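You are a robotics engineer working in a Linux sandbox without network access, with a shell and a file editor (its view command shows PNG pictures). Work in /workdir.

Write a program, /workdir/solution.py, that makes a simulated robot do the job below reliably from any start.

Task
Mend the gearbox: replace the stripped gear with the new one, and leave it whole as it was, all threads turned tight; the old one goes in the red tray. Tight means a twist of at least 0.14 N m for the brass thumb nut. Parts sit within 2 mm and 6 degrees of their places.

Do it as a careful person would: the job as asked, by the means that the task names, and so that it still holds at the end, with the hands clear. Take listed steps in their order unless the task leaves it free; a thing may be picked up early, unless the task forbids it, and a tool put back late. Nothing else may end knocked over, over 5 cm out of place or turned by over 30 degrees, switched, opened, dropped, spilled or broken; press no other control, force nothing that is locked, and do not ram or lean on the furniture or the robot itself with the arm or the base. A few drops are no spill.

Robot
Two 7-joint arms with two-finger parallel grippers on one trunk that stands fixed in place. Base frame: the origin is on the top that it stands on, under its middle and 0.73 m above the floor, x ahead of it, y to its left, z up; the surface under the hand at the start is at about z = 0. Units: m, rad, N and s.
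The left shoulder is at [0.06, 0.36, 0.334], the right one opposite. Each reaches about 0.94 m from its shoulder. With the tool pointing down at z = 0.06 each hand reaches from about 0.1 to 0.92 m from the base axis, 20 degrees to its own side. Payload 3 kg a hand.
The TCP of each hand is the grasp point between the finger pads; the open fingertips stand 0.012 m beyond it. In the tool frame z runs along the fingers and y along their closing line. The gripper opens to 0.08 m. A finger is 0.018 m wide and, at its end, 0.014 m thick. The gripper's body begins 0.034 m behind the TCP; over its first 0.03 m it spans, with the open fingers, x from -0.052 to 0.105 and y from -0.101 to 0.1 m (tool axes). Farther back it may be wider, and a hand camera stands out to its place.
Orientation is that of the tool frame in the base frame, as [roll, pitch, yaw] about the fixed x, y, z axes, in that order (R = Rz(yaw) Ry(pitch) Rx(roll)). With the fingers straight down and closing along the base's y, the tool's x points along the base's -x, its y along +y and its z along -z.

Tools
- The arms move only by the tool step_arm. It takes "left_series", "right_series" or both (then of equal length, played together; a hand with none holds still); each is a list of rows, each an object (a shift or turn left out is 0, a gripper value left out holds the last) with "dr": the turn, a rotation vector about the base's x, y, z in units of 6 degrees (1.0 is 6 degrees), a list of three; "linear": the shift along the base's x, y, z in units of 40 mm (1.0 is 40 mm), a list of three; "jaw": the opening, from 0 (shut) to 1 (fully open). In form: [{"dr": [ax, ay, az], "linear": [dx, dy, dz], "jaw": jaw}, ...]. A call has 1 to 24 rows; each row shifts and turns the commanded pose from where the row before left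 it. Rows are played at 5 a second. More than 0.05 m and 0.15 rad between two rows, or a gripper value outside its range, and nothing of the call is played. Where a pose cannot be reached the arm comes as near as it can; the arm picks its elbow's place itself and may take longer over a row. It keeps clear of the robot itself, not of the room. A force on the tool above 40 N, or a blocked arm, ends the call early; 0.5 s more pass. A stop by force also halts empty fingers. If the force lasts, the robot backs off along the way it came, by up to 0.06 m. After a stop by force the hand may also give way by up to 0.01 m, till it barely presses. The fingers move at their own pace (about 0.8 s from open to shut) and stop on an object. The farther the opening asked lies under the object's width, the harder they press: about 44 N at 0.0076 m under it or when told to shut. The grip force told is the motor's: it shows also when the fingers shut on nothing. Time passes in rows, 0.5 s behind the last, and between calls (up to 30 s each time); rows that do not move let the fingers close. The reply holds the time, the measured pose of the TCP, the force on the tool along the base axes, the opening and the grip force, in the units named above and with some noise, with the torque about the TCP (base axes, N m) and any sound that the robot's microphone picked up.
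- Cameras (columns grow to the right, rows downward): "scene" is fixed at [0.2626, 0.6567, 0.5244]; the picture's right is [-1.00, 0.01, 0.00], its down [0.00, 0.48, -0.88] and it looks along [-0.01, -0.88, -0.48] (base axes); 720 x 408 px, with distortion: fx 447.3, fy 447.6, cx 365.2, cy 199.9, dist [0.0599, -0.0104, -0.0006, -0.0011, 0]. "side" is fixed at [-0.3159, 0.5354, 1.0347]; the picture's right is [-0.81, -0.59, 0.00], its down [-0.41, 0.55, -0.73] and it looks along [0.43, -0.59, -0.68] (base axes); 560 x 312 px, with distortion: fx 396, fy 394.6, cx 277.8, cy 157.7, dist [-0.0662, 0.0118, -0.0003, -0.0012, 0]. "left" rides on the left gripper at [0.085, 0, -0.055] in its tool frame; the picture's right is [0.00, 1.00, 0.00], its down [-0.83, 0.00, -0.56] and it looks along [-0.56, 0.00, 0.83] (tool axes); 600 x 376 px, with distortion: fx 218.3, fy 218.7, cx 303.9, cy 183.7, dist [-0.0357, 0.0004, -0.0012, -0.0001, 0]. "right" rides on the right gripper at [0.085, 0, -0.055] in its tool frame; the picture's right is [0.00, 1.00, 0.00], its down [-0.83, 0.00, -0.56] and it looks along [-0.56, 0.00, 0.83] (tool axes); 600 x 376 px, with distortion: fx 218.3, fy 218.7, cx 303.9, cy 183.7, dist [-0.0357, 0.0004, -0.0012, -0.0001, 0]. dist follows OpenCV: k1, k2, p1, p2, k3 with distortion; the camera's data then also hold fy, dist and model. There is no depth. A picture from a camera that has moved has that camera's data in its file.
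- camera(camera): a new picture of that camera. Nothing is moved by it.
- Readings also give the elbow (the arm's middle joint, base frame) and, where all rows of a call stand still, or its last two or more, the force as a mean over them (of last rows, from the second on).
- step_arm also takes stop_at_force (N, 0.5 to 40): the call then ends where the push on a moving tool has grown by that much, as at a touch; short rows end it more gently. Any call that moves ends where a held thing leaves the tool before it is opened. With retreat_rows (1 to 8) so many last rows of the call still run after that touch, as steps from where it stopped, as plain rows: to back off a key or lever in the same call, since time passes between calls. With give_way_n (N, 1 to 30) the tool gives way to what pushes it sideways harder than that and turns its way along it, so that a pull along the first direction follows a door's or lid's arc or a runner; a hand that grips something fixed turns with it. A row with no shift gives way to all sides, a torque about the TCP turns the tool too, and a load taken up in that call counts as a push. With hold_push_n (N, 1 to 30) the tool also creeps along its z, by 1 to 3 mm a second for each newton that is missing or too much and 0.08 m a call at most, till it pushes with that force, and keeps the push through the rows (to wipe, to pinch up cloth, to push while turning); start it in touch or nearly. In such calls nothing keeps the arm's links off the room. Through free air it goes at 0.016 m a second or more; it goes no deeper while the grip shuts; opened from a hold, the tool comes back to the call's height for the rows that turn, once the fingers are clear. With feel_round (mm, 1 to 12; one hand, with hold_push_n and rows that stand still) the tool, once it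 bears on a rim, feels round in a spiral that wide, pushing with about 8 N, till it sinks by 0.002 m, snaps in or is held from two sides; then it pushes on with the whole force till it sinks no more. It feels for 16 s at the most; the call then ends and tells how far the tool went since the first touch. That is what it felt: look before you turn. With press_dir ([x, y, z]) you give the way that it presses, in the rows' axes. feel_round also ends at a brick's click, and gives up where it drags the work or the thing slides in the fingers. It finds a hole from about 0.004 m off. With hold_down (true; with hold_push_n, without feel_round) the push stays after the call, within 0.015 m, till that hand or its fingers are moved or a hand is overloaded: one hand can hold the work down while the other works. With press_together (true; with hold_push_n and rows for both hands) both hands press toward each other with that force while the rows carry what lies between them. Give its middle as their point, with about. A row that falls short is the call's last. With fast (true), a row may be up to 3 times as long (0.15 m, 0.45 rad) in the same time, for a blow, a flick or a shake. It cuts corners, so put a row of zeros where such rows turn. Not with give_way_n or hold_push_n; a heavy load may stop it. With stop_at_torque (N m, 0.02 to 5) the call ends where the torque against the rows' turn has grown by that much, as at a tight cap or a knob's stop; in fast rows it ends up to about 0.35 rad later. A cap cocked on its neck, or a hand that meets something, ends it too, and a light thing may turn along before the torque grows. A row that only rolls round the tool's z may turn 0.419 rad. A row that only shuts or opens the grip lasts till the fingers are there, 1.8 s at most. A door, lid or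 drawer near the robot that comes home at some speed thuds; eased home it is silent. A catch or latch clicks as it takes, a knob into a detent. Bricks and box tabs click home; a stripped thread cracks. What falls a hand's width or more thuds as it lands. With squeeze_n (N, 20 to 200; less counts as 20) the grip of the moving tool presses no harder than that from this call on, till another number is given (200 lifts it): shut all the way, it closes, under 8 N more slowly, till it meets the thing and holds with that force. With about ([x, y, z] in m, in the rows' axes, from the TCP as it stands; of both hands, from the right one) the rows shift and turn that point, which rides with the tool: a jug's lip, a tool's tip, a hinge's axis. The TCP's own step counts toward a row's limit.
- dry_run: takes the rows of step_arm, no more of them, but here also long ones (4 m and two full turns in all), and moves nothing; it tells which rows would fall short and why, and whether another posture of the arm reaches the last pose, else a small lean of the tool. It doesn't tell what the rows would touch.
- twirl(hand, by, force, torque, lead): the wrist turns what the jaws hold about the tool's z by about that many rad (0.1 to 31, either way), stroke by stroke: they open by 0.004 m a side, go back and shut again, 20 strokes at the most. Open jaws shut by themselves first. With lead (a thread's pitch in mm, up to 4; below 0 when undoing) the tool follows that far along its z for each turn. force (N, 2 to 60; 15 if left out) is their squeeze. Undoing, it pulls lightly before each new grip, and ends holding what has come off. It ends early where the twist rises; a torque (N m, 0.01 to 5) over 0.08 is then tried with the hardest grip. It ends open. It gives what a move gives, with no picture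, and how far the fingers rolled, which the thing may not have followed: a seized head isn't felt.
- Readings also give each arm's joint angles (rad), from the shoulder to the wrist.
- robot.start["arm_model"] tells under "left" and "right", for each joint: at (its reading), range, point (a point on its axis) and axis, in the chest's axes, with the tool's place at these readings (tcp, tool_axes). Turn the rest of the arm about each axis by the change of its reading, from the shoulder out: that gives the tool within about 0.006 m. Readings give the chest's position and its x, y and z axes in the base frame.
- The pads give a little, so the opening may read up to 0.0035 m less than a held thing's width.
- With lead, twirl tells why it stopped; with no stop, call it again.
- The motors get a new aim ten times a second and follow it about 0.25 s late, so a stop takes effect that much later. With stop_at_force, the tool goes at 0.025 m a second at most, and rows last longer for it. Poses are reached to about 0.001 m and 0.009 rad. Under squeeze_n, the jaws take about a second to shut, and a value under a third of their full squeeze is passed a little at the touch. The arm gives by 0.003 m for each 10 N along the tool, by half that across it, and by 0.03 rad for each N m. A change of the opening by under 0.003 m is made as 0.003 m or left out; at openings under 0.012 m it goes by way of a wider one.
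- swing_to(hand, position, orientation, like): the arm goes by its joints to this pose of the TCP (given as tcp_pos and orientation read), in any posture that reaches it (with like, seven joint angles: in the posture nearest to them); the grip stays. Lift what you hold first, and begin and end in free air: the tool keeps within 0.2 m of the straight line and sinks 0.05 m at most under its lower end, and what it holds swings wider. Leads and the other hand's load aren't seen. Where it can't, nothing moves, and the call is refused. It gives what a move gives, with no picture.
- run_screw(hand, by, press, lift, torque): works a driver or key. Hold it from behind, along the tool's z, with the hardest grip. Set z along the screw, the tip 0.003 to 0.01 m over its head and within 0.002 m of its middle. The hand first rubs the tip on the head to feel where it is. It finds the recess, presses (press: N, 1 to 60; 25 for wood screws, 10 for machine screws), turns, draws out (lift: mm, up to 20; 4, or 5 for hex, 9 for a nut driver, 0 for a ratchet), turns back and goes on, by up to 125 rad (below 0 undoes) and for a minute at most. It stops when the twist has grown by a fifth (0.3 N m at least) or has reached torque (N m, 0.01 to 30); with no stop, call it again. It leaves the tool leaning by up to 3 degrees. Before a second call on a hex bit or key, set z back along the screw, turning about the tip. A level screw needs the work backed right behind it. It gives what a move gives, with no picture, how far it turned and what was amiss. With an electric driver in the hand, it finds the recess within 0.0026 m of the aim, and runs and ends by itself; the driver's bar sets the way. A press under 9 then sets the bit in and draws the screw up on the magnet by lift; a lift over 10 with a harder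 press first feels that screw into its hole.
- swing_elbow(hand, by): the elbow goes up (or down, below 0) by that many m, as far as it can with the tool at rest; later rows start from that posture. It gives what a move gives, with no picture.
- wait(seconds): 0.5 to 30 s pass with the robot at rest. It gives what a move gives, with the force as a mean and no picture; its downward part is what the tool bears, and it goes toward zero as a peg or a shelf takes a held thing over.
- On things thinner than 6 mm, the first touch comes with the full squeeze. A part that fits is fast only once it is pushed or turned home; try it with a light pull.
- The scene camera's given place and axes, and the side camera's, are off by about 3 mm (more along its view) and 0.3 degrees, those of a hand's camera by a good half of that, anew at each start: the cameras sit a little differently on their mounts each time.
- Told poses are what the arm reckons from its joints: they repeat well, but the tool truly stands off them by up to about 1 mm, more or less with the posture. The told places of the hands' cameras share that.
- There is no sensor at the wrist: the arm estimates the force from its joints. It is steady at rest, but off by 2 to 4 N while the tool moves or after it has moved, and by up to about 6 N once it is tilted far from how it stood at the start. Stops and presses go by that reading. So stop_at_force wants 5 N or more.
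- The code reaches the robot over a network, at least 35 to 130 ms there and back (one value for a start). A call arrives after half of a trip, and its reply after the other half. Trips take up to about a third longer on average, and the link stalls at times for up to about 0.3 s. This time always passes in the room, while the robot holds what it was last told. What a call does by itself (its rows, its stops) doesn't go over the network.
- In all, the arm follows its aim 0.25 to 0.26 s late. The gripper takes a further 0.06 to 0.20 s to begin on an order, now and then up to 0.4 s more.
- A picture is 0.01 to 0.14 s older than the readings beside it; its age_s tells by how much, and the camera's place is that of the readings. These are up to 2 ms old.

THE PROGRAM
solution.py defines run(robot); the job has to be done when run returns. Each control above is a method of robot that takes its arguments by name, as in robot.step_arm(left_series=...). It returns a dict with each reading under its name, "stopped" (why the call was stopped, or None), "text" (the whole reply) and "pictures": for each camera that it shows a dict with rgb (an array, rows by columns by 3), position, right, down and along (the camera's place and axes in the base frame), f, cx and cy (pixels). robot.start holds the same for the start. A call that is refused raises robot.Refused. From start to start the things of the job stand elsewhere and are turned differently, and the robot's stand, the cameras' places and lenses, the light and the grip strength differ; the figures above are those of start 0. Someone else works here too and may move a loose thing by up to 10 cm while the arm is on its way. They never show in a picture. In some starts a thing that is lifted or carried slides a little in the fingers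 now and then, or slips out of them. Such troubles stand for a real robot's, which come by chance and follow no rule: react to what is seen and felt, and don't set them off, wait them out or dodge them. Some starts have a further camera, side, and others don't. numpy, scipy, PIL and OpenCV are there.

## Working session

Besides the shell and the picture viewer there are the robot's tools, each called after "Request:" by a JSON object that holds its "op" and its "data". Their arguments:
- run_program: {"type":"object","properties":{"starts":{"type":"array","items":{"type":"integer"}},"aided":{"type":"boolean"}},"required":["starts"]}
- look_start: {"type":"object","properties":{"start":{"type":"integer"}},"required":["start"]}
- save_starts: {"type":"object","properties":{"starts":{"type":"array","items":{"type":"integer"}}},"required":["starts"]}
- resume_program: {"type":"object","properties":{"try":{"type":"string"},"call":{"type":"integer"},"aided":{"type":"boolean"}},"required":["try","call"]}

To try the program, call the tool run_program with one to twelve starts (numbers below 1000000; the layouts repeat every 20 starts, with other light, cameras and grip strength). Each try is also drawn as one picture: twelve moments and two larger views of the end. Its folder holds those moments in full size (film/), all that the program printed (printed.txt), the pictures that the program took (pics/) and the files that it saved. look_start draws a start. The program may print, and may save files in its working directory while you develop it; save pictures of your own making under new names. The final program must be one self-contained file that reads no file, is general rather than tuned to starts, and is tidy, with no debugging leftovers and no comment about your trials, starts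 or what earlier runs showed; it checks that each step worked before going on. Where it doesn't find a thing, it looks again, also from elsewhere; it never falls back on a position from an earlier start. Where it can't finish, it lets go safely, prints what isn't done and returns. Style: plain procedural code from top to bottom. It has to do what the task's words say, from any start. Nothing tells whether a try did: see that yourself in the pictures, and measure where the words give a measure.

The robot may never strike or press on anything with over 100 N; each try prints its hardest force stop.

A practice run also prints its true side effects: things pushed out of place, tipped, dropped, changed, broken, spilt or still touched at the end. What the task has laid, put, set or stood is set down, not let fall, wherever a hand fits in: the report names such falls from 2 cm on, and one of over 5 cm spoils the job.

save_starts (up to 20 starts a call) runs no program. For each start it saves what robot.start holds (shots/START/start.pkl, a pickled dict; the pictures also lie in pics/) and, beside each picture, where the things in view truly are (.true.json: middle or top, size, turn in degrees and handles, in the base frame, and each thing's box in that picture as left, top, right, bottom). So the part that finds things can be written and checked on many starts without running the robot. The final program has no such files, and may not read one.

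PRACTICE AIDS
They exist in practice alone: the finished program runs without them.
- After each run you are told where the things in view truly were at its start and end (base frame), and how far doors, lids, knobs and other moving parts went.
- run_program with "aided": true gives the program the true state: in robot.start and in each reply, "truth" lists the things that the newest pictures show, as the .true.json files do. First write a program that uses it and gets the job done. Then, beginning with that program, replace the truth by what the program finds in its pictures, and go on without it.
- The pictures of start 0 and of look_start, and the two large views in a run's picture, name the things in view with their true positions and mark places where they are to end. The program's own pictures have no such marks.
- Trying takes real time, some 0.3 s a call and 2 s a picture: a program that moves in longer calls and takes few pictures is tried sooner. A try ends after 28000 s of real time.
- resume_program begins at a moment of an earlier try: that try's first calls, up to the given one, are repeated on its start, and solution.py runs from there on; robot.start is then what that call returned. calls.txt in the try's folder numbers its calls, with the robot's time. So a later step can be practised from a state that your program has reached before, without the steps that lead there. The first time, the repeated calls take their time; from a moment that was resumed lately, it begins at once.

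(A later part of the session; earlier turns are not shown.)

```bash
cd /workdir; cat src/b_sight.py
```

```text
# ---------------------------------------------------------------- pictures

def look():
    """A picture by the working hand's camera. The hand's body, at its lower edge, counts as white."""
    picture = S.robot.camera(camera=S.hand)["pictures"][S.hand]
    axes = np.column_stack([picture["right"], picture["down"], picture["along"]])
    rgb = picture["rgb"].astype(np.float32)
    soft = cv2.GaussianBlur(rgb, (0, 0), 0.8) + 4
    tint = np.log(soft[..., [0, 2]] / soft[..., [1]])
    third = tint.shape[1] // 3
    S.whites[S.hand].append(np.median(tint[-14:-2, third:-third], axis=(0, 1)))
    tint = tint - np.median(S.whites[S.hand], axis=0)
    shade = np.log(soft[..., 2] / (cv2.medianBlur(rgb[..., 2].astype(np.uint8), 101) + 4.0))
    return SimpleNamespace(
        light=cv2.GaussianBlur((rgb / 255) ** 1.5, (0, 0), 0.6), likeness={},
        tint=np.maximum(np.dstack([tint, shade]), (-1.15, -1.15, -0.5)),
        camera=frame(picture["position"], Rotation.from_matrix(axes).as_matrix()),
        focal=np.array([picture["f"], picture["fy"]]), dist=picture["dist"],
        centre=np.array([picture["cx"], picture["cy"]]),
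        hand=S.hand, tool=measured(), fingers=fingers(opening()))


def eye(view):
    """The camera's frame, corrected for how it sits on its mount."""
    return nudged(view.camera, S.mount[view.hand], view.camera[:3, :3])


def project(view, points):
    q = apply(np.linalg.inv(eye(view)), points)
    depth = np.maximum(q[..., 2], 1e-3)
    x, y = q[..., 0] / depth, q[..., 1] / depth
    k1, k2, p1, p2, k3 = view.dist
    r2 = np.minimum(x * x + y * y, 4.0)
    scale = 1 + r2 * (k1 + r2 * (k2 + r2 * k3))
    return np.stack([x * scale + 2 * p1 * x * y + p2 * (r2 + 2 * x * x),
                     y * scale + 2 * p2 * x * y + p1 * (r2 + 2 * y * y)], -1) * view.focal + view.centre


def in_picture(view, pixels):
    """Whether pixels lie in the picture and above the strip that shows the hand's own body."""
    height, width = view.tint.shape[:2]
    return ((pixels > 5) & (pixels < (width - 6, 0.87 * height))).all(-1)


def hides(body, T, points, origin):
    """Which points a solid at T hides from the origin."""
    inverse = np.linalg.inv(T)
    a = apply(inverse, points) @ body.normals.T - body.offsets
    b = body.normals @ apply(inverse, origin) - body.offsets
    share = a / np.where(a == b, 1, a - b)
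    enter = np.where((a > 0) & (b <= 0), share, 0).max(1)
    leave = np.where((a <= 0) & (b > 0), share, 1).min(1)
    return ~((a > 0) & (b > 0)).any(1) & (enter < leave)


# ---------------------------------------------------------------- fitting outlines

def outline(view, pieces, blockers):
    """The points of the pieces' edges that show in a view, and their normals in the picture.

    A piece is a pair of a shape and its frame. Blockers are pieces that only hide.
    """
    origin = eye(view)[:3, 3]
    bodies = [(body, T) for shape, T in pieces for body in shape]
    found = []
    for owner, (body, T) in enumerate(bodies):
        sight = apply(np.linalg.inv(T), origin) - body.edges[:, :3]
        first, second = ((sight * body.edges[:, k:k + 3]).sum(1) > 0 for k in (6, 9))
        edges = body.edges[(first != second) | (first & (body.edges[:, 15] > 0))]
        found.append(np.column_stack([apply(T, edges[:, :3]), edges[:, 3:6] @ T[:3, :3].T,
                                      apply(T, edges[:, 12:15]), np.full(len(edges), owner)]))
    found = np.vstack(found)
    found = found[in_picture(view, project(view, found[:, :3]))]
    bodies += [(body, T) for shape, T in [*blockers, (view.fingers, view.tool)] for body in shape]
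    for owner, (body, T) in enumerate(bodies):
        found = found[~hides(body, T, found[:, 6:9], origin) | (found[:, 9] == owner)]
    points = found[:, :3]
    along = unit(project(view, points + 1e-4 * found[:, 3:6]) - project(view, points))
    return points, np.column_stack([-along[:, 1], along[:, 0]])


def contrast(change):
    red, green, blue = np.moveaxis(change, -1, 0)
    return np.sqrt(change.mean(-1) ** 2 + 4 * (red - green) ** 2 + 2.25 * (blue - green) ** 2) / 1.5


def nearest_edges(view, pixels, normals, reach):
    """For each pixel, how far along its normal the likeliest edge lies, and how clear that is."""
    steps = np.arange(-reach - 3, reach + 3.01, 0.5)
    profile = 0
    for aside in (-1, 0, 1):
        starts = pixels + aside * normals[:, ::-1] * (1, -1)
        at = (starts[:, None] + steps[:, None] * normals[:, None]).astype(np.float32)
        profile = profile + cv2.remap(view.light, at[..., 0], at[..., 1], cv2.INTER_CUBIC,
                                      borderMode=cv2.BORDER_REPLICATE) / 3
    level = uniform_filter1d(profile, 15, axis=1, mode="nearest")[:, 1:-1] + 0.01
    change, steps, each = profile[:, 2:] - profile[:, :-2], steps[1:-1], np.arange(len(pixels))
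    size = contrast(change / level)
    inner = size[:, 4:-4]
    peak = (inner >= size[:, 3:-5]) & (inner > size[:, 5:-3])
    k = np.argmax(peak * np.sqrt(inner) * np.exp(-0.85 * (steps[4:-4] / reach) ** 2), 1) + 4
    found = peak[each, k - 4]
    size = contrast(change / level[each, k][:, None])
    k += np.argmax([size[each, k + j] for j in range(-2, 3)], 0) - 2
    before, top, after = size[each, k - 1], size[each, k], size[each, k + 1]
    fine = np.clip(0.25 * (before - after) / np.minimum(before - 2 * top + after, -1e-9), -0.5, 0.5)
    return found * (steps[k] + fine), found * np.clip((top - 0.02) / 0.08, 0, 1)


def locate(views, pieces, T, spread, blockers=(), axes=np.eye(3), reaches=(6, 4, 3, 2, 2),
           calibrate=False):
    """Fits pieces that ride on the frame T to the edges in the views.

    spread tells how far T may be off, in shift and turn along the axes. With calibrate the camera's
    seat on the hand is fitted too. Returns the better T and the share of the outline that was found.
    """
    hand = views[0].hand
    spread = np.maximum([*spread, *([0.002] * 3 + [0.004] * 3 if calibrate else [])], 1e-7)
    x = np.zeros(len(spread))

    def place(x):
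        if calibrate:
            S.mount[hand] = x[6:]
        return nudged(T, x[:6], axes)

    def misses(x):
        now = place(x)
        return np.concatenate([(project(view, apply(now, points)) * normals).sum(1) - target
                               for view, points, normals, target in seen])

    for reach in reaches:
        now, seen, trust = place(x), [], []
        for view in views:
            points, normals = outline(view, [(shape, now @ at) for shape, at in pieces], blockers)
            if len(points):
                pixels = project(view, points)
                offsets, clarity = nearest_edges(view, pixels, normals, reach)
                seen.append((view, apply(np.linalg.inv(now), points), normals,
                             (pixels * normals).sum(1) + offsets))
                trust += list(clarity)
        if len(trust) < 12:
            return T, 0.0
        miss, step = misses(x), 0 * x
        slopes = np.column_stack([(misses(x + 1e-6 * e) - miss) / 1e-6 for e in np.eye(len(x))])
        for power in (1, 1, 2, 2, 2, 2):
            weighted = slopes.T * (trust / (1 + (4 * (miss + slopes @ step) / reach) ** 2) ** power)
            step = np.linalg.solve(weighted @ slopes + np.diag(spread ** -2),
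                                   -weighted @ miss - x / spread ** 2)
        x = x + step
    return place(x), np.mean(trust * (np.abs(miss + slopes @ step) < 0.8))


def gearbox(but=None):
    """The pieces of the gearbox as it now stands, in its own frame."""
    return [(STAND, frame())] + [(PARTS[name].shape, raised(PARTS[name].seat, height))
                                 for name, height in S.fitted.items() if name != but]


def surroundings(but=None):
    """The pieces of all that is known to stand about."""
    return ([(shape, S.box @ at) for shape, at in gearbox(but)]
            + [(PARTS[name].shape, T) for name, T in S.loose.items() if name != but])


def in_hand(view):
    return [(PARTS[S.held].shape, view.tool @ S.grip)] if S.held else []


def locate_part(views, name, T, spread, **options):
    blockers = surroundings(name) + (in_hand(views[0]) if name != S.held else [])
    return locate(views, [(PARTS[name].shape, frame())], T, spread, blockers, **options)


# ---------------------------------------------------------------- finding by colour

# A map of the table as seen from above.
CELL = 0.002
MAP = np.stack(np.meshgrid(np.arange(0.0, 0.66, CELL), np.arange(-0.7, 0.7, CELL), indexing="ij"), -1)


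def likeness(view, colour):
    if colour not in view.likeness:
        distance = (((view.tint[..., :len(colour[0])] - colour[0]) / colour[1]) ** 2).sum(-1)
        view.likeness[colour] = np.exp(-0.5 * distance).astype(np.float32)
    return view.likeness[colour]


def within(points, x0, x1, y0, y1):
    return ((points > (x0 * MM, y0 * MM)) & (points < (x1 * MM, y1 * MM))).all(-1)


def plate_pattern(points):
    """Where the stand's plate shows, and where it must not."""
    plate = within(points, -55, 70, -60, 140)
    covered = within(points, -22, 38, -38, 140) | within(points, -30, 62, 45, 140)
    return plate & ~covered, covered | (within(points, -70, 85, -75, 130) & ~plate)


def tray_pattern(points):
    tray = within(points, -60, 60, -50, 50)
    return tray, within(points, -80, 80, -70, 70) & ~tray


def find_pattern(views, colour, height, pattern):
    """The likeliest places of a level pattern of one colour: (score, frame), best first."""
    points = np.dstack([MAP, np.full(MAP.shape[:2], height)])
    total, count = 0, 0
    for view in views:
        pixels = project(view, points).astype(np.float32)
        shown = in_picture(view, pixels)
        total = total + shown * cv2.remap(likeness(view, colour), pixels, None, cv2.INTER_LINEAR)
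        count = count + shown
    plan = (total / np.maximum(count, 1)).astype(np.float32)
    grid = (np.moveaxis(np.mgrid[-85:86, -85:86], 0, -1)) * CELL
    rotations = [turn(yaw * UP) for yaw in np.radians(np.arange(0, 360, 6))]
    scores = []
    for rotation in rotations:
        inside, outside = pattern(grid @ rotation[:2, :2])
        kernel = (inside / inside.sum() - outside / outside.sum()).astype(np.float32)
        scores.append(cv2.filter2D(plan, -1, kernel, borderType=cv2.BORDER_CONSTANT))
    score, which, places = np.max(scores, 0), np.argmax(scores, 0), []
    for _ in range(12):
        best = np.unravel_index(score.argmax(), score.shape)
        places.append((score[best], frame([*MAP[best], 0], rotations[which[best]])))
        score[np.linalg.norm(MAP - MAP[best], axis=-1) < 0.035] = 0
    return places


def on_twin(name, points):
    """Which points lie on another part of the same colour, whose place is known."""
    known = {**S.loose, **{other: seat_of(other) for other in S.fitted}}
    taken = np.zeros(points.shape[:-1], bool)
    for other, T in known.items():
        if other != name and PARTS[other].colour == PARTS[name].colour:
            taken |= np.linalg.norm(points - apply(T, PARTS[other].middle), axis=-1) < 0.016
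    return taken


def blobs(views, name, around=None):
    """Places where at least two views show a patch of the part's colour and size, best first."""
    part = PARTS[name]
    places = MAP[::2, ::2].reshape(-1, 2)
    if around is not None:
        places = places[np.linalg.norm(places - around[:2], axis=1) < 0.11]
    points = np.vstack([np.column_stack([places, np.full(len(places), z)])
                        for z in np.arange(0.008, 0.125, 0.008)])
    scores = []
    for view in views:
        sums = cv2.integral(likeness(view, part.colour))
        pixels = project(view, points)
        radius = part.size * view.focal[0] / np.linalg.norm(points - view.camera[:3, 3], axis=1)
        patches = []
        for share in (0.7, 1.4, 2.2):
            (x0, y0), (x1, y1) = (np.clip(np.round(pixels + 0.5 + side * share * radius[:, None]), 0,
                                          view.tint.shape[1::-1]).astype(int).T for side in (-1, 1))
            patches.append((sums[y1, x1] + sums[y0, x0] - sums[y0, x1] - sums[y1, x0],
                            (x1 - x0) * (y1 - y0)))
        (core, core_area), (near, near_area), (wide, wide_area) = patches
        score = core / np.maximum(core_area, 1) - 1.5 * (wide - near) / np.maximum(wide_area - near_area, 1)
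        scores.append(score * in_picture(view, pixels))
    score = np.sort(scores, 0)[-2:].mean(0) + np.sort(scores, 0)[-2]
    score *= np.where(points[:, 0] < S.back, 1, 0.5) * np.where(points[:, 2] < 0.036, 1, 0.7)
    score[on_twin(name, points)] = 0
    found = []
    while len(found) < 5 and score.max() > 0.3:
        found.append(points[score.argmax()])
        score[np.linalg.norm(points[:, :2] - found[-1][:2], axis=1) < 2 * part.size] = 0
    return found


def silhouette(view, name, T):
    """The pixels that a part at T covers, and those in a band round it."""
    mask = np.zeros(view.tint.shape[:2], np.uint8)
    for body in PARTS[name].shape:
        pixels = np.clip(project(view, apply(T, body.corners)), -1000, 2000)
        cv2.fillConvexPoly(mask, cv2.convexHull((16 * pixels).astype(np.int32)), 1, shift=4)
    return mask, cv2.dilate(mask, np.ones((13, 13), np.uint8)) - mask


def coverage(views, name, T):
    """How well the part's colour fills its silhouette at T, and only that."""
    shares = []
    for view in views:
        like, (mask, band) = likeness(view, PARTS[name].colour), silhouette(view, name, T)
        if mask.any() and band.any():
            inside, outside = like[mask > 0], like[band > 0]
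            low = np.median(outside)
            inside, outside = (np.clip((each - low) / max(np.median(inside) - low, 0.4), 0, 1)
                               for each in (inside, outside))
            shares.append(inside.sum() / (len(inside) + outside.sum()))
    return sum(shares) / len(views)


def align(views, name, T):
    """Shifts T to where the part's silhouette best stands out in its colour. Returns it and a score."""
    shifts = np.mgrid[-8:9, -8:9, -8:9].reshape(3, -1).T * 0.002
    middle, score = apply(T, PARTS[name].middle), np.zeros(len(shifts))
    for view in views:
        mask, band = silhouette(view, name, T)
        if mask.any() and band.any():
            x, y, width, height = cv2.boundingRect(mask + band)
            kernel = (mask / mask.sum() - band / band.sum())[y:y + height, x:x + width]
            response = cv2.filter2D(likeness(view, PARTS[name].colour), -1, kernel, anchor=(0, 0))
            pixels = project(view, middle + shifts) - project(view, middle) + (x, y)
            score += cv2.remap(response, pixels[None].astype(np.float32), None, cv2.INTER_LINEAR)[0]
    return frame(shifts[score.argmax()]) @ T, score.max()


def best_first(fits):
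    return sorted(fits, key=lambda fit: -fit[1])


def height_on_pin(name, T):
    """How far above its seat a part at T is, or None if it is not on its pin."""
    x, y, z = apply(np.linalg.inv(seat_of(name)), T[:3, 3])
    return z if np.hypot(x, y) < 0.0025 and -0.008 < z < PARTS[name].entry and tilt_of(T) < 0.12 else None


def leanings(heights, centre, size):
    """How a part is turned if it rests half on a step near it, such as the edge of the stand's plate."""
    around = ring(2 * size, 24)
    levels = np.minimum(on_map(heights, centre[:2] + around), 0.017)
    axis = unit(np.cross([*(levels @ around), 0], UP))
    return [turn(angle * axis) for angle in (0.3, 0.5)] if np.ptp(levels) > 0.004 else []


def judge(views, name, T, heights):
    """Fits a part to the views from a guess. Returns its pose, and a merit for outline, colour and support.

    Colour is a poor guide to the old gear, so its outline counts for more.
    """
    T, quality = locate_part(views, name, T, [0.003] * 3 + [0.06, 0.06, 0.1], reaches=(5, 4, 3, 3, 2, 2))
    corners, height = apply(T, PARTS[name].corners), height_on_pin(name, T)
    if height is None:
        gap = (corners[:, 2] - on_map(heights, corners)).min()
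        doubt = min(50 * abs(gap), 0.15 if gap > 0 else 0.25)
    else:
        doubt = 0.5 * (height < -0.0018)
    quality *= 1.4 if name == "old gear" else 1
    return T, quality + coverage(views, name, T) + 0.1 * (abs(T[2, 2]) > 0.98) - doubt


def recognise(views, name, centre):
    """Tries every way in which a part can lie about a centre. Returns the best pose and its merit.

    A middling fit may have caught on the wrong edges, so it is jolted for as long as that helps.
    """
    part, heights = PARTS[name], height_map()
    yaws = [turn(yaw * UP) for yaw in np.radians(np.arange(0, 360, 12))]
    if name == "lid":
        kinds = [yaws]
    else:
        ends = [np.eye(3), turn([np.pi, 0, 0])]
        kinds = ([[end] for end in ends] + [yaws @ turn([0, tilt, 0]) for tilt in part.lying]
                 + [[lean @ end] for lean in leanings(heights, centre, part.size) for end in ends])
    guesses = []
    for kind in kinds:
        aligned = best_first(align(views, name, frame(centre - way @ part.middle, way)) for way in kind)
        guesses += [T for T, _ in aligned[:5]]
    for T in guesses[:2]:
        corners = apply(T, part.corners)
        guesses.append(raised(T, -(corners[:, 2] - on_map(heights, corners)).min()))
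    if np.linalg.norm(centre[:2] - seat_of(name)[:2, 3]) < 2 * part.size:
        guesses += [raised(seat_of(name), height) for height in np.arange(0, part.entry, 0.004)]
    best, before = best_first(judge(views, name, T, heights) for T in guesses)[0], 0.8
    while before + 0.03 < best[1] < 1.6:
        T, before = best
        jolts = [side * step for step in np.diag([0.005] * 3 + [0.15] * 3) for side in (1, -1)]
        best = best_first([best] + [judge(views, name, nudged(T, jolt), heights) for jolt in jolts])[0]
    return best


def sightings(views, name, around=None):
    """The poses in which the views may show a part, and their merits, best first."""
    centres, on_pin = blobs(views, name, around), apply(seat_of(name), PARTS[name].middle)
    if around is not None and np.linalg.norm((around - on_pin)[:2]) < 0.02:
        centres.append(on_pin)
    fits = [recognise(views, name, centre) for centre in centres]
    return best_first(fit for fit in fits if not on_twin(name, apply(fit[0], PARTS[name].middle)))


def seat_of(name):
    return S.box @ PARTS[name].seat
```

```bash
cd /workdir; cat src/c_motion.py
```

```text
# ---------------------------------------------------------------- moving

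SIDE = {"left": 1, "right": -1}
SHOULDER = {hand: np.array([0.06, 0.36 * side]) for hand, side in SIDE.items()}
WRIST_RANGE = 2.7       # how far the hand may be turned from the middle of the wrist's range
NEAR = 0.31             # with its wrist nearer to its shoulder, an arm swings the elbow far out
FAR = 0.81              # with its wrist farther from its shoulder, an arm is stretched
PEDESTAL = 0.095        # how far a hand keeps from the axis on which an arm stands
SKYLINE = 0.135         # whatever is carried stays above this
CENTRE = np.array([0.32, 0.0])      # a place that both arms reach at ease
GAPE = 0.038            # the opening with which the jaws come down round a part


def measured():
    rotation = Rotation.from_euler("xyz", S.reading[S.hand + "_orientation"]).as_matrix()
    return frame(S.reading[S.hand + "_tcp_pos"], rotation)


def opening():
    return S.reading[S.hand + "_gripper_width"]


def squeezing():
    return S.reading[S.hand + "_finger_force"] > 5


def twist():
    return S.reading[S.hand + "_moment"][2]


def bearing(at):
    away = at[..., :2] - SHOULDER[S.hand]
    return np.arctan2(away[..., 1], away[..., 0])


def reach_to(at, hand):
    return np.linalg.norm(at[..., :2] - SHOULDER[hand], axis=-1)


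def middle_yaw(at):
    """The yaw of the hand that puts the wrist in the middle of its range."""
    return bearing(at) - SIDE[S.hand] * np.pi / 4


def yaw_of(T):
    middle = middle_yaw(T[:3, 3])
    return middle + wrap(heading(T[:3, :3] @ DOWN) - middle)


def row(shift=(0, 0, 0), rotation=(0, 0, 0)):
    return {"linear": [float(v / 0.04) for v in shift],
            "dr": [float(v / np.radians(6)) for v in rotation]}


def jaw_row(width):
    return {**row(), "jaw": float(width / 0.08)}


def rows_between(A, B, step=0.045, angle=0.14):
    """Rows from one tool pose to another, turning the way that the wrist allows."""
    yaws = np.array([yaw_of(A), yaw_of(B)])
    tilts = np.array([Rotation.from_matrix(turn(-yaw * UP) @ T[:3, :3] @ DOWN).as_rotvec()
                      for yaw, T in zip(yaws, (A, B))])
    shift, tilting = B[:3, 3] - A[:3, 3], np.linalg.norm(tilts[1] - tilts[0])
    if np.linalg.norm(shift) < 0.0015 and np.abs(tilts).max() < 1e-4:
        angle = max(angle, 0.415)
    count = int(max(np.linalg.norm(shift) / step, (abs(yaws[1] - yaws[0]) + tilting) / angle)) + 1
    rotations = [turn((1 - s, s) @ yaws * UP) @ turn((1 - s, s) @ tilts)
                 for s in np.linspace(0, 1, count + 1)]
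    return [row(shift / count, Rotation.from_matrix(b @ a.T).as_rotvec())
            for a, b in zip(rotations, rotations[1:])]


def check_grip():
    """Raises a setback if the held part is no longer between the fingers. Slack jaws are shut first."""
    if S.held and not squeezing():
        S.reading = S.robot.step_arm(**{S.hand + "_series": [jaw_row(0)] + [row()] * 5})
    if S.held and (opening() < 0.008 or not squeezing()):
        name, S.held = S.held, None
        S.hints[name] = [np.r_[measured()[:2, 3], 0.02]]
        raise Setback(f"the {name} slipped out of the fingers")


def play(rows, **options):
    """Plays rows with the working hand. Returns whether a touch stopped them."""
    for first in range(0, len(rows), 24):
        series = rows[first:first + 24]
        S.reading = S.robot.step_arm(**{S.hand + "_series": series}, **options)
        for each in series:
            step = np.r_[np.multiply(each["linear"], 0.04), np.multiply(each["dr"], np.radians(6))]
            S.aim[S.hand] = nudged(S.aim[S.hand], step)
        stopped, S.cramped = S.reading["stopped"], "out of reach" in S.reading["text"]
        S.snapped |= "heard: snap" in S.reading["text"]
        if stopped or S.cramped:
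            S.aim[S.hand] = measured()
        check_grip()
        if S.cramped:
            raise Setback("the arm cannot follow")
        if stopped:
            return True
    return False


def shift(by, **options):
    return play([row(by)], **options)


def glide(goal, step=0.045, **options):
    return play(rows_between(S.aim[S.hand], goal, step), **options)


def set_jaws(width, **options):
    """Opens or shuts the jaws. A stop by force halts them, so the order is then given again."""
    if all(play([jaw_row(width)], **options) for _ in range(3)):
        raise Setback("the jaws are blocked")


def hand_points(half):
    """Points on the outside of the hand, in the tool's frame: fingers, body, camera and wrist."""
    blocks = [(0.010, -0.010, half, half + 0.015, 0.0125), (0.011, -0.011, half, half + 0.020, -0.008),
              (0.012, -0.012, half, half + 0.032, -0.020), (0.036, -0.036, 0, 0.103, -0.030),
              (0.036, -0.036, 0, 0.103, -0.100), (0.107, -0.054, 0, 0.032, -0.031),
              (0.107, -0.054, 0, 0.045, -0.090), (0.065, -0.065, 0, 0.065, -0.140)]
    return np.array([(x, side * y, z) for x0, x1, y0, y1, z in blocks for side in (1, -1)
                     for x in np.linspace(x0, x1, int(abs(x1 - x0) / 0.012) + 2)
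                     for y in np.linspace(y0, y1, int((y1 - y0) / 0.012) + 2)])


HAND = hand_points(GAPE / 2)


def hand_and_load():
    return np.vstack([HAND, apply(S.grip, PARTS[S.held].corners)]) if S.held else HAND


def safe_height(*poses):
    """The height of the TCP at which the hand and its load, turned as in these poses, clear everything."""
    return SKYLINE - min((hand_and_load() @ T[2, :3]).min() for T in poses)


def waypoints(start, goal):
    """The way from one pose to another, over everything that stands on the table."""
    safe = safe_height(start, goal)
    return [start, raised(start, max(0, safe - start[2, 3])), raised(goal, max(0, safe - goal[2, 3])), goal]


def trust_reading():
    """In free air: keeps the reckoned aim from drifting away from where the hand is."""
    at = measured()[:3, 3]
    S.aim[S.hand] = frame(at + np.clip(S.aim[S.hand][:3, 3] - at, -0.0004, 0.0004), S.aim[S.hand][:3, :3])


def swing(goal):
    """Goes by the joints to a pose in free air, so that the elbow ends on top. Returns whether it could."""
    angles, side, toward = S.reading[S.hand + "_joint angles"], SIDE[S.hand], bearing(goal[:3, 3])
    like = [-side * toward, angles[1], 0, angles[3], 0, angles[5], side * (yaw_of(goal) - toward)]
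    try:
        S.reading = S.robot.swing_to(hand=S.hand, position=goal[:3, 3].tolist(), like=list(map(float, like)),
                                     orientation=Rotation.from_matrix(goal[:3, :3]).as_euler("xyz").tolist())
    except S.robot.Refused:
        return False
    S.aim[S.hand] = measured() if S.reading["stopped"] else goal
    check_grip()
    return not S.reading["stopped"]


def climb():
    """Rises well above all that stands on the table; a cramped arm also makes for the middle."""
    aim = S.aim[S.hand]
    rise = max(0, safe_height(aim) + 0.03 - aim[2, 3])
    inward = S.cramped * (0.02 if rise > 0.03 else 0.06) * unit(CENTRE - aim[:2, 3])
    top = frame([*inward, rise]) @ aim
    if glide(top):
        raise Setback("the hand met something on its way up")
    return top


def straighten():
    """If the arm is cramped or its elbow has wandered to one side, swings the elbow back to the top."""
    if S.cramped or abs(S.reading[S.hand + "_joint angles"][2]) > 0.5:
        top = climb()
        central = np.r_[CENTRE, max(top[2, 3], 0.2)]
        for goal in (tool_at(top[:3, 3], yaw_of(top)), tool_at(central, middle_yaw(central))):
            if glide(goal) or swing(goal):
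                return


def travel(goal):
    """Takes the hand through free air to a pose, and feels its way on the last stretch down."""
    for _ in range(3):
        apart = np.abs(S.aim[S.hand] - goal)
        if apart[:2, 3].max() > 0.008 or apart[:3, :3].max() > 0.1:
            straighten()
            way = waypoints(S.aim[S.hand], goal)[:-1]
            legs = [rows_between(A, B) for A, B in zip(way, way[1:]) if not np.allclose(A, B, atol=1e-5)]
            if play([each for leg in legs for each in [row()] + leg][1:]):
                break
        if S.aim[S.hand][2, 3] > goal[2, 3] + 0.003:
            if glide(goal, 0.02, stop_at_force=15):
                glide(raised(S.aim[S.hand], 0.03), 0.02)
                break
        elif not np.allclose(S.aim[S.hand], goal, atol=1e-5):
            glide(goal)
        miss = np.abs(measured() - goal)
        if miss[:3, 3].max() < 0.003 and miss.max() < 0.03:
            trust_reading()
            return
        S.aim[S.hand] = measured()
    raise Setback("the hand did not get where it was sent")


def in_reach(goal):
    """Whether the hand could travel to a pose and its arm follow."""
    way = waypoints(S.aim[S.hand], goal)
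    rows = [each for A, B in zip(way, way[1:]) for each in rows_between(A, B, 0.2, 0.6)]
    try:
        return "fall short" not in S.robot.dry_run(**{S.hand + "_series": rows[:24]})["text"]
    except S.robot.Refused:
        return False


def settle(goal):
    """Works off what friction leaves of a move."""
    for _ in range(4):
        miss = goal[:3, 3] - measured()[:3, 3]
        if np.linalg.norm(miss[:2]) < 0.0007 and abs(miss[2]) < 0.0008:
            break
        shift(0.6 * miss)
    trust_reading()


def rest():
    """Takes the working hand over to its own side, and up out of the other one's way."""
    (x, y, z), side = climb()[:3, 3], SIDE[S.hand]
    glide(raised(S.aim[S.hand], max(0, 0.22 - z)))
    for at in ([max(x, 0.36), side * max(side * y, 0.1), max(z, 0.33)], [0.5, 0.36 * side, 0.56]):
        if not swing(tool_at(at, 0)):
            travel(tool_at(at, 0))


# ---------------------------------------------------------------- finding room

def height_map(but=None, reserved=()):
    """How high things stand on each cell of the map."""
    heights = np.zeros(MAP.shape[:2], np.float32)
    bodies = [apply(T, body.corners) for shape, T in [([PLANK], S.board), *surroundings(but), *reserved]
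              for body in shape]
    if S.tray is not None:
        bodies += [apply(S.tray, bulk(oblong(*wall), 9, 32).corners) for wall in
                   ((-61, -56, -51, 51), (56, 61, -51, 51), (-61, 61, -51, -46), (-61, 61, 46, 51))]
    for corners in sorted(bodies, key=lambda corners: corners[:, 2].max()):
        cells = np.round((corners[:, :2] - MAP[0, 0]) / CELL).astype(np.int32)
        cv2.fillConvexPoly(heights, cv2.convexHull(cells[:, ::-1].copy()), float(corners[:, 2].max()))
    return heights


def on_map(values, points):
    cells = np.round((points[..., :2] - MAP[0, 0]) / CELL).astype(int)
    return values[np.clip(cells[..., 0], 0, len(values) - 1), np.clip(cells[..., 1], 0, values.shape[1] - 1)]


def roominess(heights, poses, outside=HAND):
    """For each tool pose: 0 where the hand would touch something, 1 if it is tight, up to 3 if free."""
    points, room = apply_each(poses, outside), 0
    for margin in (0.003, 0.008, 0.016):
        disc = cv2.getStructuringElement(cv2.MORPH_ELLIPSE, (2 * round(margin / CELL) + 1,) * 2)
        leaflet = np.minimum((points[..., 0] + margin - S.back) / 0.73, 0.27)
        floor = np.maximum(on_map(cv2.dilate(heights, disc), points), leaflet)
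        room = room + (points[..., 2] > floor + 0.001).all(1)
    return room * np.all([reach_to(points, hand) > PEDESTAL for hand in SIDE], (0, 2))


def strain(poses):
    """What each of the tool poses costs the arm.

    The wrist is kept within its range, from the shoulder, and from leaning toward the shoulder so far
    that the forearm comes low.
    """
    at = poses[:, :3, 3]
    reach = reach_to(at - 0.2 * poses[:, :3, 2], S.hand)
    inward = reach - reach_to(at, S.hand)
    turned = abs(wrap(np.arctan2(-poses[:, 0, 1], poses[:, 1, 1]) - middle_yaw(at)))
    return np.where((reach < NEAR) | (reach > FAR) | (inward < -0.09) | (turned > WRIST_RANGE), np.inf,
                    8 * np.maximum(0, reach - 0.65) + 10 * np.maximum(0, inward))


def first_in_reach(options, costs):
    """The index of the cheapest of the tool poses that the hand can reach, or None."""
    straighten()
    costs = costs + strain(options)
    for _ in range(40):
        k = costs.argmin()
        if costs[k] == np.inf:
            break
        if in_reach(options[k]):
            return k
        apart = np.abs(options - options[k])
        costs[(apart[:, :3, 3].max(1) < 0.035) & (apart.max((1, 2)) < 0.19)] = np.inf
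    return None
```

```bash
cd /workdir; sed -n 1,430p src/d_job.py
```

```text
# ---------------------------------------------------------------- looking for things

SURVEYS = ((0.36, -0.10), (0.36, -0.20), (0.36, 0.08), (0.28, -0.10))


def survey(x, y):
    """Two pictures of the table from high above."""
    views = []
    for dy in (0.06, -0.04):
        travel(tool_at([x, y + dy, 0.30], 0, 0.45))
        views.append(look())
    return views


def find_gearbox():
    """Searches the table for the gearbox. Returns the pictures that show it."""
    for x, y in SURVEYS:
        views = survey(x, y)
        for _, T in find_pattern(views, BLUE, 0.016, plate_pattern):
            T, quality = locate(views, gearbox(), T, [0.01, 0.01, 0, 0, 0, 0.1], in_hand(views[0]),
                                reaches=(8, 6, 4, 3, 2))
            if quality > 0.5:
                S.box = T
                return views
    raise Setback("the gearbox was not found")


def calibrate(views=()):
    """Looks at the gearbox from all sides, which also tells how the camera sits on the hand."""
    at, views = S.box[:3, 3] + 0.15 * UP, list(views)
    for offset in (2.2, 0.7, -0.8, -2.3):
        travel(tool_at(at, middle_yaw(at) + offset))
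        views.append(look())
    T, quality = locate(views, gearbox(), S.box, [0.005, 0.005, 0.0005, 0, 0, 0.03],
                        reaches=(8, 6, 4, 3, 2, 2, 2), calibrate=True)
    if quality < 0.45:
        S.mount[S.hand] = np.zeros(6)
        find_gearbox()
        raise Setback("the gearbox is not where it was seen")
    S.box = T
    S.calibrated.add(S.hand)


def check_gearbox():
    """Measures the gearbox anew from where the hand is. Returns the picture."""
    view = look()
    T, quality = locate([view], gearbox(), S.box, [0.003, 0.003, 0, 0, 0, 0.03], in_hand(view))
    if quality < 0.4:
        find_gearbox()
        raise Setback("the gearbox is not where it was seen")
    S.box = T
    return view


def hand_for(at, hand):
    """The hand asked for or, if a place is too near its shoulder, the other one."""
    return hand if reach_to(at, hand) > NEAR else max(SIDE, key=lambda each: reach_to(at, each))


def work_with(hand, width=GAPE):
    """Makes this hand the working one, with its camera known and its jaws open."""
    if hand != S.hand:
        rest()
        S.hand = hand
    if hand not in S.calibrated:
        calibrate()
    if abs(opening() - width) > 0.002:
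        set_jaws(width)


def see_tray(views):
    """Returns whether the pictures show the red tray, and notes its place."""
    score, T = find_pattern(views, RED, 0.022, tray_pattern)[0]
    S.tray = T if score > 0.45 else None
    return S.tray is not None


def find_tray():
    if not any(see_tray(survey(x, y)) for x, y in ((0.36, S.box[1, 3] + 0.15), *SURVEYS)):
        raise Setback("the red tray was not found")


def close_views(at):
    """Two close pictures of a place, from different sides and past the gearbox and a held lid."""
    ways = np.array([(offset, lean, height, aside) for offset in np.linspace(-2.4, 2.4, 13)
                     for lean in (0, -0.3, 0.4) for height in (0.085, 0.125, 0.165) for aside in (0, 0.045)])
    inward = unit(CENTRE - at[:2])
    options = np.array([tool_at([*(at[:2] + aside * inward), height], middle_yaw(at) + offset, lean)
                        for offset, lean, height, aside in ways])
    options = options @ frame([-0.045 * (S.held == "lid"), 0, 0])
    room = roominess(height_map() + 0.035, options, hand_and_load())
    costs = np.where(room > 1, abs(ways - (1, 0, 0, 0)) @ (0.1, 3, 20, 25), np.inf)
    cameras, views = (options @ [0.085, 0, -0.055, 1])[:, :3], []
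    for point in at + np.column_stack([ring(0.012, 4), np.zeros(4)]):
        costs = costs + 2 * np.any([hides(body, S.box @ T, cameras, point)
                                    for shape, T in gearbox() for body in shape], 0)
    for _ in range(2):
        k = first_in_reach(options, costs)
        if k is None:
            raise Setback("there is no way to look at the place")
        travel(options[k])
        views.append(look())
        costs = costs + 5 * np.maximum(0, 1.6 - abs(wrap(ways[:, 0] - ways[k, 0])))
    return views


def settled(name, T, tilt=0.15):
    """A part's pose, made upright if it is nearly so, and put on the table or board if nearly there."""
    if tilt_of(T) < tilt:
        T = frame(T[:3, 3], turn(heading(T[:3, :3]) * UP))
    for level in (S.box[2, 3], S.box[2, 3] + BOARD):
        if abs(underside(name, T) - level) < 0.003:
            return raised(T, level - underside(name, T))
    return T


def inspect(name, at):
    """Looks closely for a part about a place. Returns whether it is there, and notes how it lies.

    The knob looks the same from all sides, so it is taken to be turned as it last was.
    """
    held = S.held
    if not held:
        work_with(hand_for(at, S.hand), 0.08)
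    try:
        views = close_views(at)
    except Setback:
        if held and not S.held:
            raise
        return False
    for T, merit in sightings(views, name, at):
        if merit > 1.3:
            if name == "knob":
                T = T @ frame(rotation=turn((S.headings[name] - heading(T[:3, :3])) * UP))
            if height_on_pin(name, T) is None:
                S.loose[name] = settled(name, T)
            else:
                S.fitted[name] = max(0, height_on_pin(name, T))
            return True
    return False


def turns_up(name, views=()):
    """Looks for a part where it is likeliest, then from high above, then on its pin and along the board."""
    if any(inspect(name, at) for at in S.hints[name]):
        return True
    for place in [None] * bool(views) + list(SURVEYS):
        if not S.held:
            work_with("left", 0.08)
        views = survey(*place) if place else views
        for T, merit in sightings(views, name):
            if merit > 1.0 and inspect(name, apply(T, PARTS[name].middle)):
                return True
    sweep = apply(S.board, [(0, y, 0.02) for y in (-0.13, -0.25, 0.25)])
    return any(inspect(name, at) for at in (seat_of(name)[:3, 3], *sweep))


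def missing(name):
    return name not in (S.held, *S.fitted, *S.loose)


def search(name, views=()):
    """Finds a part if it is not accounted for."""
    if missing(name) and not turns_up(name, views):
        raise Setback(f"the {name} was not found")


def lose(name):
    """Forgets where a part is, but for a hint where to look first and for how it was turned."""
    T = S.loose.pop(name) if name in S.loose else seat_of(name)
    S.hints[name], S.headings[name] = [T[:3, 3]], heading(T[:3, :3])
    S.fitted.pop(name, None)


def parts_near(pose):
    return [name for name, T in S.loose.items() if np.linalg.norm((T - pose)[:2, 3]) < 0.16]


def recount(pose):
    """Looks anew for the parts that may have been moved to a place. Returns whether one has moved."""
    before = dict(S.loose)
    for name in PARTS:
        if name in parts_near(pose):
            lose(name)
        if missing(name):
            S.hints[name][1:] = [np.r_[pose[:2, 3], 0.02]]
            turns_up(name)
    return any(name not in before or np.linalg.norm((T - before[name])[:2, 3]) > 0.01
               for name, T in S.loose.items())


def still_there(name, view):
    """Measures a loose part anew. Returns whether it is where it was last seen."""
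    T, quality = locate_part([view], name, S.loose[name], [0.003, 0.003, 0.0004, 0, 0, 0.05])
    if quality > 0.35 and quality + coverage([view], name, T) > 0.65:
        S.loose[name] = T
        return True
    lose(name)
    return False


def shows(view, name):
    """Whether most of a loose part should show in a view."""
    part, T = PARTS[name], S.loose[name]
    points, _ = outline(view, [(part.shape, T)], surroundings(name) + in_hand(view))
    return len(points) > 50 and in_picture(view, project(view, apply(T, part.corners))).all()


def check_seated(name, view, height=0.0):
    """Looks whether a part that has just been let go sits on its pin, at this height above its seat."""
    seat, corners = raised(seat_of(name), height), PARTS[name].corners
    for again in (False, True):
        views = close_views(apply(seat, corners[:, 2].max() * UP)) if again else [view]
        T, quality = locate_part(views, name, seat, [0.0007, 0.0007, 0.003, 0.04, 0.04, 0.01])
        miss = np.abs(apply(T, corners) - apply(seat, corners))[:, 2].max()
        if quality > 0.35 and miss < (0.0022 if name == "knob" else 0.0015):
            S.fitted[name] = height
            return
    lose(name)
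    raise Setback(f"the {name} does not sit in its place")


# ---------------------------------------------------------------- taking and setting down

WORK_YAW = -np.pi / 3       # of the hand over the spindle, in the gearbox's frame
LEANS = (-0.45, -0.3, 0, 0.3, 0.55, 0.75)       # of the hand, when it is down at the table


def close_on(name, T, squeeze=200):
    """Shuts the jaws on the part that stands at T."""
    set_jaws(0, squeeze_n=squeeze)
    if not (0.01 < opening() < GAPE - 0.004 and squeezing()):
        set_jaws(GAPE)
        glide(raised(S.aim[S.hand], 0.04), 0.01)
        lose(name)
        raise Setback(f"the jaws did not get hold of the {name}")
    S.grip = np.linalg.inv(measured()) @ T
    S.grip[1, 3] = 0


def now_holding(name):
    S.held = name
    S.loose.pop(name, None)
    S.fitted.pop(name, None)


def let_go():
    """Opens the jaws round what they hold, without a push, and rises from it."""
    S.held = None
    glide(measured())
    set_jaws(GAPE)
    glide(raised(S.aim[S.hand], 0.035), 0.02)


def come_down(goal, name):
    """Lowers the open jaws round a part."""
    travel(raised(goal, 0.035))
    if glide(goal, 0.005, stop_at_force=12):
        glide(raised(S.aim[S.hand], 0.04), 0.01)
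        lose(name)
        recount(goal)
        raise Setback(f"the hand met something on its way to the {name}")
    settle(goal)


def standing_poses(name, grip):
    """Tool poses, about the origin, that put a held part down, each with how awkward it is; best first.

    The part is stood up if the hand can lean far enough for that, and else laid on its side.
    """
    part, ways = PARTS[name], []
    slant = np.arctan2(grip[0, 2], -grip[2, 2])
    for lean in [np.clip(slant, -0.6, 0.9), *np.arange(-0.6, 0.91, 0.05)]:
        tool = tool_at([0, 0, 0], 0, lean)
        tilt, lowest = tilt_of(tool @ grip), underside(name, tool @ grip)
        if apply(tool, HAND)[:, 2].min() > lowest + 0.001:
            upright = tilt + 1.2 * max(0, abs(lean) - 0.6)
            awkward = upright if tilt < part.steady else 1.5 + abs(tilt - 1.5) + 0.1 * abs(lean)
            ways.append((frame(-np.r_[(tool @ grip)[:2, 3], lowest]) @ tool, awkward))
    return sorted(ways, key=lambda way: way[1])


def grasps(name, T):
    """Ways to take a part that rests at T: pairs of a tool pose and a cost.

    A square grip is best. Next come those in which the hand can stand the part up, and last, at a
    cost of over 10, those in which it can only carry it to a place with more room.
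    """
    part, axis, middle = PARTS[name], T[:3, 2], middle_yaw(T[:3, 3])
    corners, lying = apply(T, part.corners), np.hypot(*axis[:2]) > 0.2
    along = np.arctan2(axis[1], axis[0]) - middle if lying else 0
    best_yaw = heading(T[:3, :3]) + WORK_YAW if name in ("lid", "knob") else middle
    for yaw in middle + wrap(along + np.arange(32) * np.pi / 16):
        cost = 0.3 * abs(wrap(yaw - best_yaw))
        closing = np.array([-np.sin(yaw), np.cos(yaw), 0])
        square = np.arctan2(axis[:2] @ [np.cos(yaw), np.sin(yaw)], axis[2])
        waist = part.waist if axis[2] > -0.5 else part.corners[:, 2].max() - part.waist
        leans, centre = LEANS, apply(T, waist * UP)
        if abs(axis @ closing) > 0.15:
            span = (corners - centre) @ closing
            leans = LEANS[1:4] if name != "lid" and np.ptp(span) < GAPE - 0.006 else ()
            centre = centre + closing * (span.min() + span.max()) / 2
            cost += 2 + abs(np.sin(2 * (yaw - middle - along)))
        elif LEANS[0] < square < LEANS[-1]:
            yield tool_at(apply(T, part.grip * UP), yaw, square), cost
        for lean in leans:
            tool = tool_at(centre, yaw, lean) @ frame(-0.005 * UP)
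            lift = max(0, underside(name, T) + 0.0015 - apply(tool, HAND)[:, 2].min())
            tool = raised(tool, lift)
            for _, awkward in standing_poses(name, np.linalg.inv(tool) @ T)[:1] if lift < 0.0065 else ():
                yield tool, cost + 3 + 0.5 * abs(lean) + 5 * awkward


def choose_grasp(name, hand):
    """The tool pose with which to take a loose part; by the hand asked for if it can, else the other."""
    first = hand_for(S.loose[name][:3, 3], hand)
    for hand in sorted(SIDE, key=lambda each: each != first):
        work_with(hand)
        ways = list(grasps(name, S.loose[name]))
        if not ways:
            break
        options, costs = map(np.array, zip(*ways))
        room = roominess(height_map(name), options)
        k = first_in_reach(options, np.where(room > 0, costs - 0.6 * room, np.inf))
        if k is not None:
            return options[k]
    lose(name)
    raise Setback(f"neither hand can get at the {name}")


def pick(name, hand):
    """Takes a loose part."""
    goal = choose_grasp(name, hand)
    grasp = np.linalg.inv(S.loose[name]) @ goal
    travel(raised(goal, 0.06))
    if not still_there(name, look()):
        raise Setback(f"the {name} is not where it was seen")
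    come_down(S.loose[name] @ grasp, name)
    T = S.loose[name]
    if not still_there(name, look()):
        glide(raised(S.aim[S.hand], 0.04), 0.01)
        raise Setback(f"the {name} is not between the jaws")
    if np.linalg.norm((S.loose[name] - T)[:3, 3]) > 0.003:
        shift([*(S.loose[name] - T)[:2, 3], 0])
        T = S.loose[name]
    close_on(name, T)
    now_holding(name)
    glide(raised(S.aim[S.hand], 0.02), 0.01)


def held_squarely(view, leeway=0.0025):
    """Measures the held part anew. Returns whether it sits straight, and slid no more than the leeway.

    Any part may slide down between the pads; the knob may also cock on its rounded head, and the lid
    may swing about its boss.
    """
    name, before = S.held, S.grip
    waist = apply(before, PARTS[name].waist * UP)
    cocks = {"knob": [(0.18, 0, 0)], "lid": [(0, 0.15, 0), (0, 0.3, 0), (0, 0.45, 0)]}.get(name, [])
    changes = [frame(slide * UP) for slide in (0, 0.004, 0.007)]
    changes += [frame(waist, turn(side * np.array(c))) @ frame(-waist) for c in cocks for side in (1, -1)]
    fits = []
    for change in changes:
        spread = [0.0004, 0.0005, 0.001] if change[2, 3] > 0.002 else [0.002, 0.0005, 0.0003]
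        T, quality = locate_part([view], name, view.tool @ change @ before,
                                 [*spread, 0, 0.05, 0.03 * (name == "lid")], axes=view.tool[:3, :3])
        seen = np.linalg.inv(view.tool) @ T
        doubt = 0.08 * bool(fits) + 40 * abs((seen - before)[0] @ [*PARTS[name].middle, 1])
        fits.append((seen, quality + 2 * coverage([view], name, T) - doubt, quality))
    seen, _, quality = best_first(fits)[0]
    *aside, down, _ = (seen - before) @ [*PARTS[name].middle, 1]
    if quality < 0.35:
        return False
    if np.hypot(*aside) > 0.0025 or down > leeway or tilt_of(frame(rotation=DOWN) @ seen) > 0.09:
        S.grip = seen
        return False
    S.grip = frame(before[:3, 3] + down * (down > 0.002) * UP, (seen if name == "lid" else before)[:3, :3])
    return True


def regrip_costs(name, places, heights):
    """For a part laid down at each of the places: what it then costs to take it so as to stand it up."""
    T, total = places[0], 0
    for tilt in PARTS[name].lying:
        lying = frame(T[:3, 3], turn(np.arctan2(T[1, 2], T[0, 2]) * UP) @ turn([0, tilt, 0]))
        lying = raised(lying, underside(name, T) - underside(name, lying))
        least = np.full(len(places), 2.0)
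        for tool, cost in grasps(name, lying):
            if cost < 10 and abs(tool[:3, 1] @ lying[:3, 2]) < 0.01:
                poses = places @ np.linalg.inv(T) @ tool
                least = np.minimum(least, np.where(roominess(heights, poses) > 1, strain(poses), np.inf))
        total = total + 4 * least
    return total


def spot_options(name, grip, pose, reserved):
    """Tool poses that would put a part, held with this grip and pose, on the board; and their costs.

    A part that is held at a slant goes well away from the gearbox, to leave room for a better grip,
    and not to a spot that has failed to give one. An upright hand must be able to reach each spot.
    """
    laid = tilt_of(pose @ grip) > PARTS[name].steady
    heights = height_map(reserved=[] if laid else reserved)
    gaps = distance_transform_edt(heights < S.board[2, 3] + BOARD + 0.001) * CELL
    options, costs = [], []
    for x in np.arange(-0.065, 0.09, 0.015):
        for y in np.arange(-0.315, -0.09, 0.015):
            spot = apply(S.board, [x, y, BOARD])
            if on_map(gaps, spot) < 0.028 or reach_to(spot, "left") > FAR - 0.015:
                continue
            cost = 20 * np.hypot(x, y + 0.22) if grip[2, 2] > -0.99 else 5 * np.hypot(x, y)
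            cost += 100 * max(0, (NEAR + 0.03 if name == "old gear" else 0.23) - reach_to(spot, "right"))
            cost += 1.5 * sum(np.linalg.norm(spot[:2] - at) < 0.03 for at in S.spots[name])
            for offset in np.linspace(-2.5, 2.5, 19):
                options.append(frame(spot, turn((middle_yaw(spot) + offset) * UP)) @ pose)
                costs.append(cost + 0.15 * abs(offset))
    if not options:
        raise Setback(f"there is no room to set the {name} down")
    options = np.array(options)
    places = options @ grip
    if laid:
        costs = costs + regrip_costs(name, places, heights)
    footprints = apply_each(places, PARTS[name].corners[::2])
    gap = on_map(gaps, footprints).min(1)
    on_board = within(apply(np.linalg.inv(S.board), footprints)[..., :2], -84, 104, -330, 0).all(1)
    room = roominess(heights, options) * on_board * (gap > 0.018)
    costs = costs - 0.5 * room + (room == 1) + 100 * np.maximum(0, 0.04 - gap)
    return options, np.where(room > 0, costs, np.inf)
```

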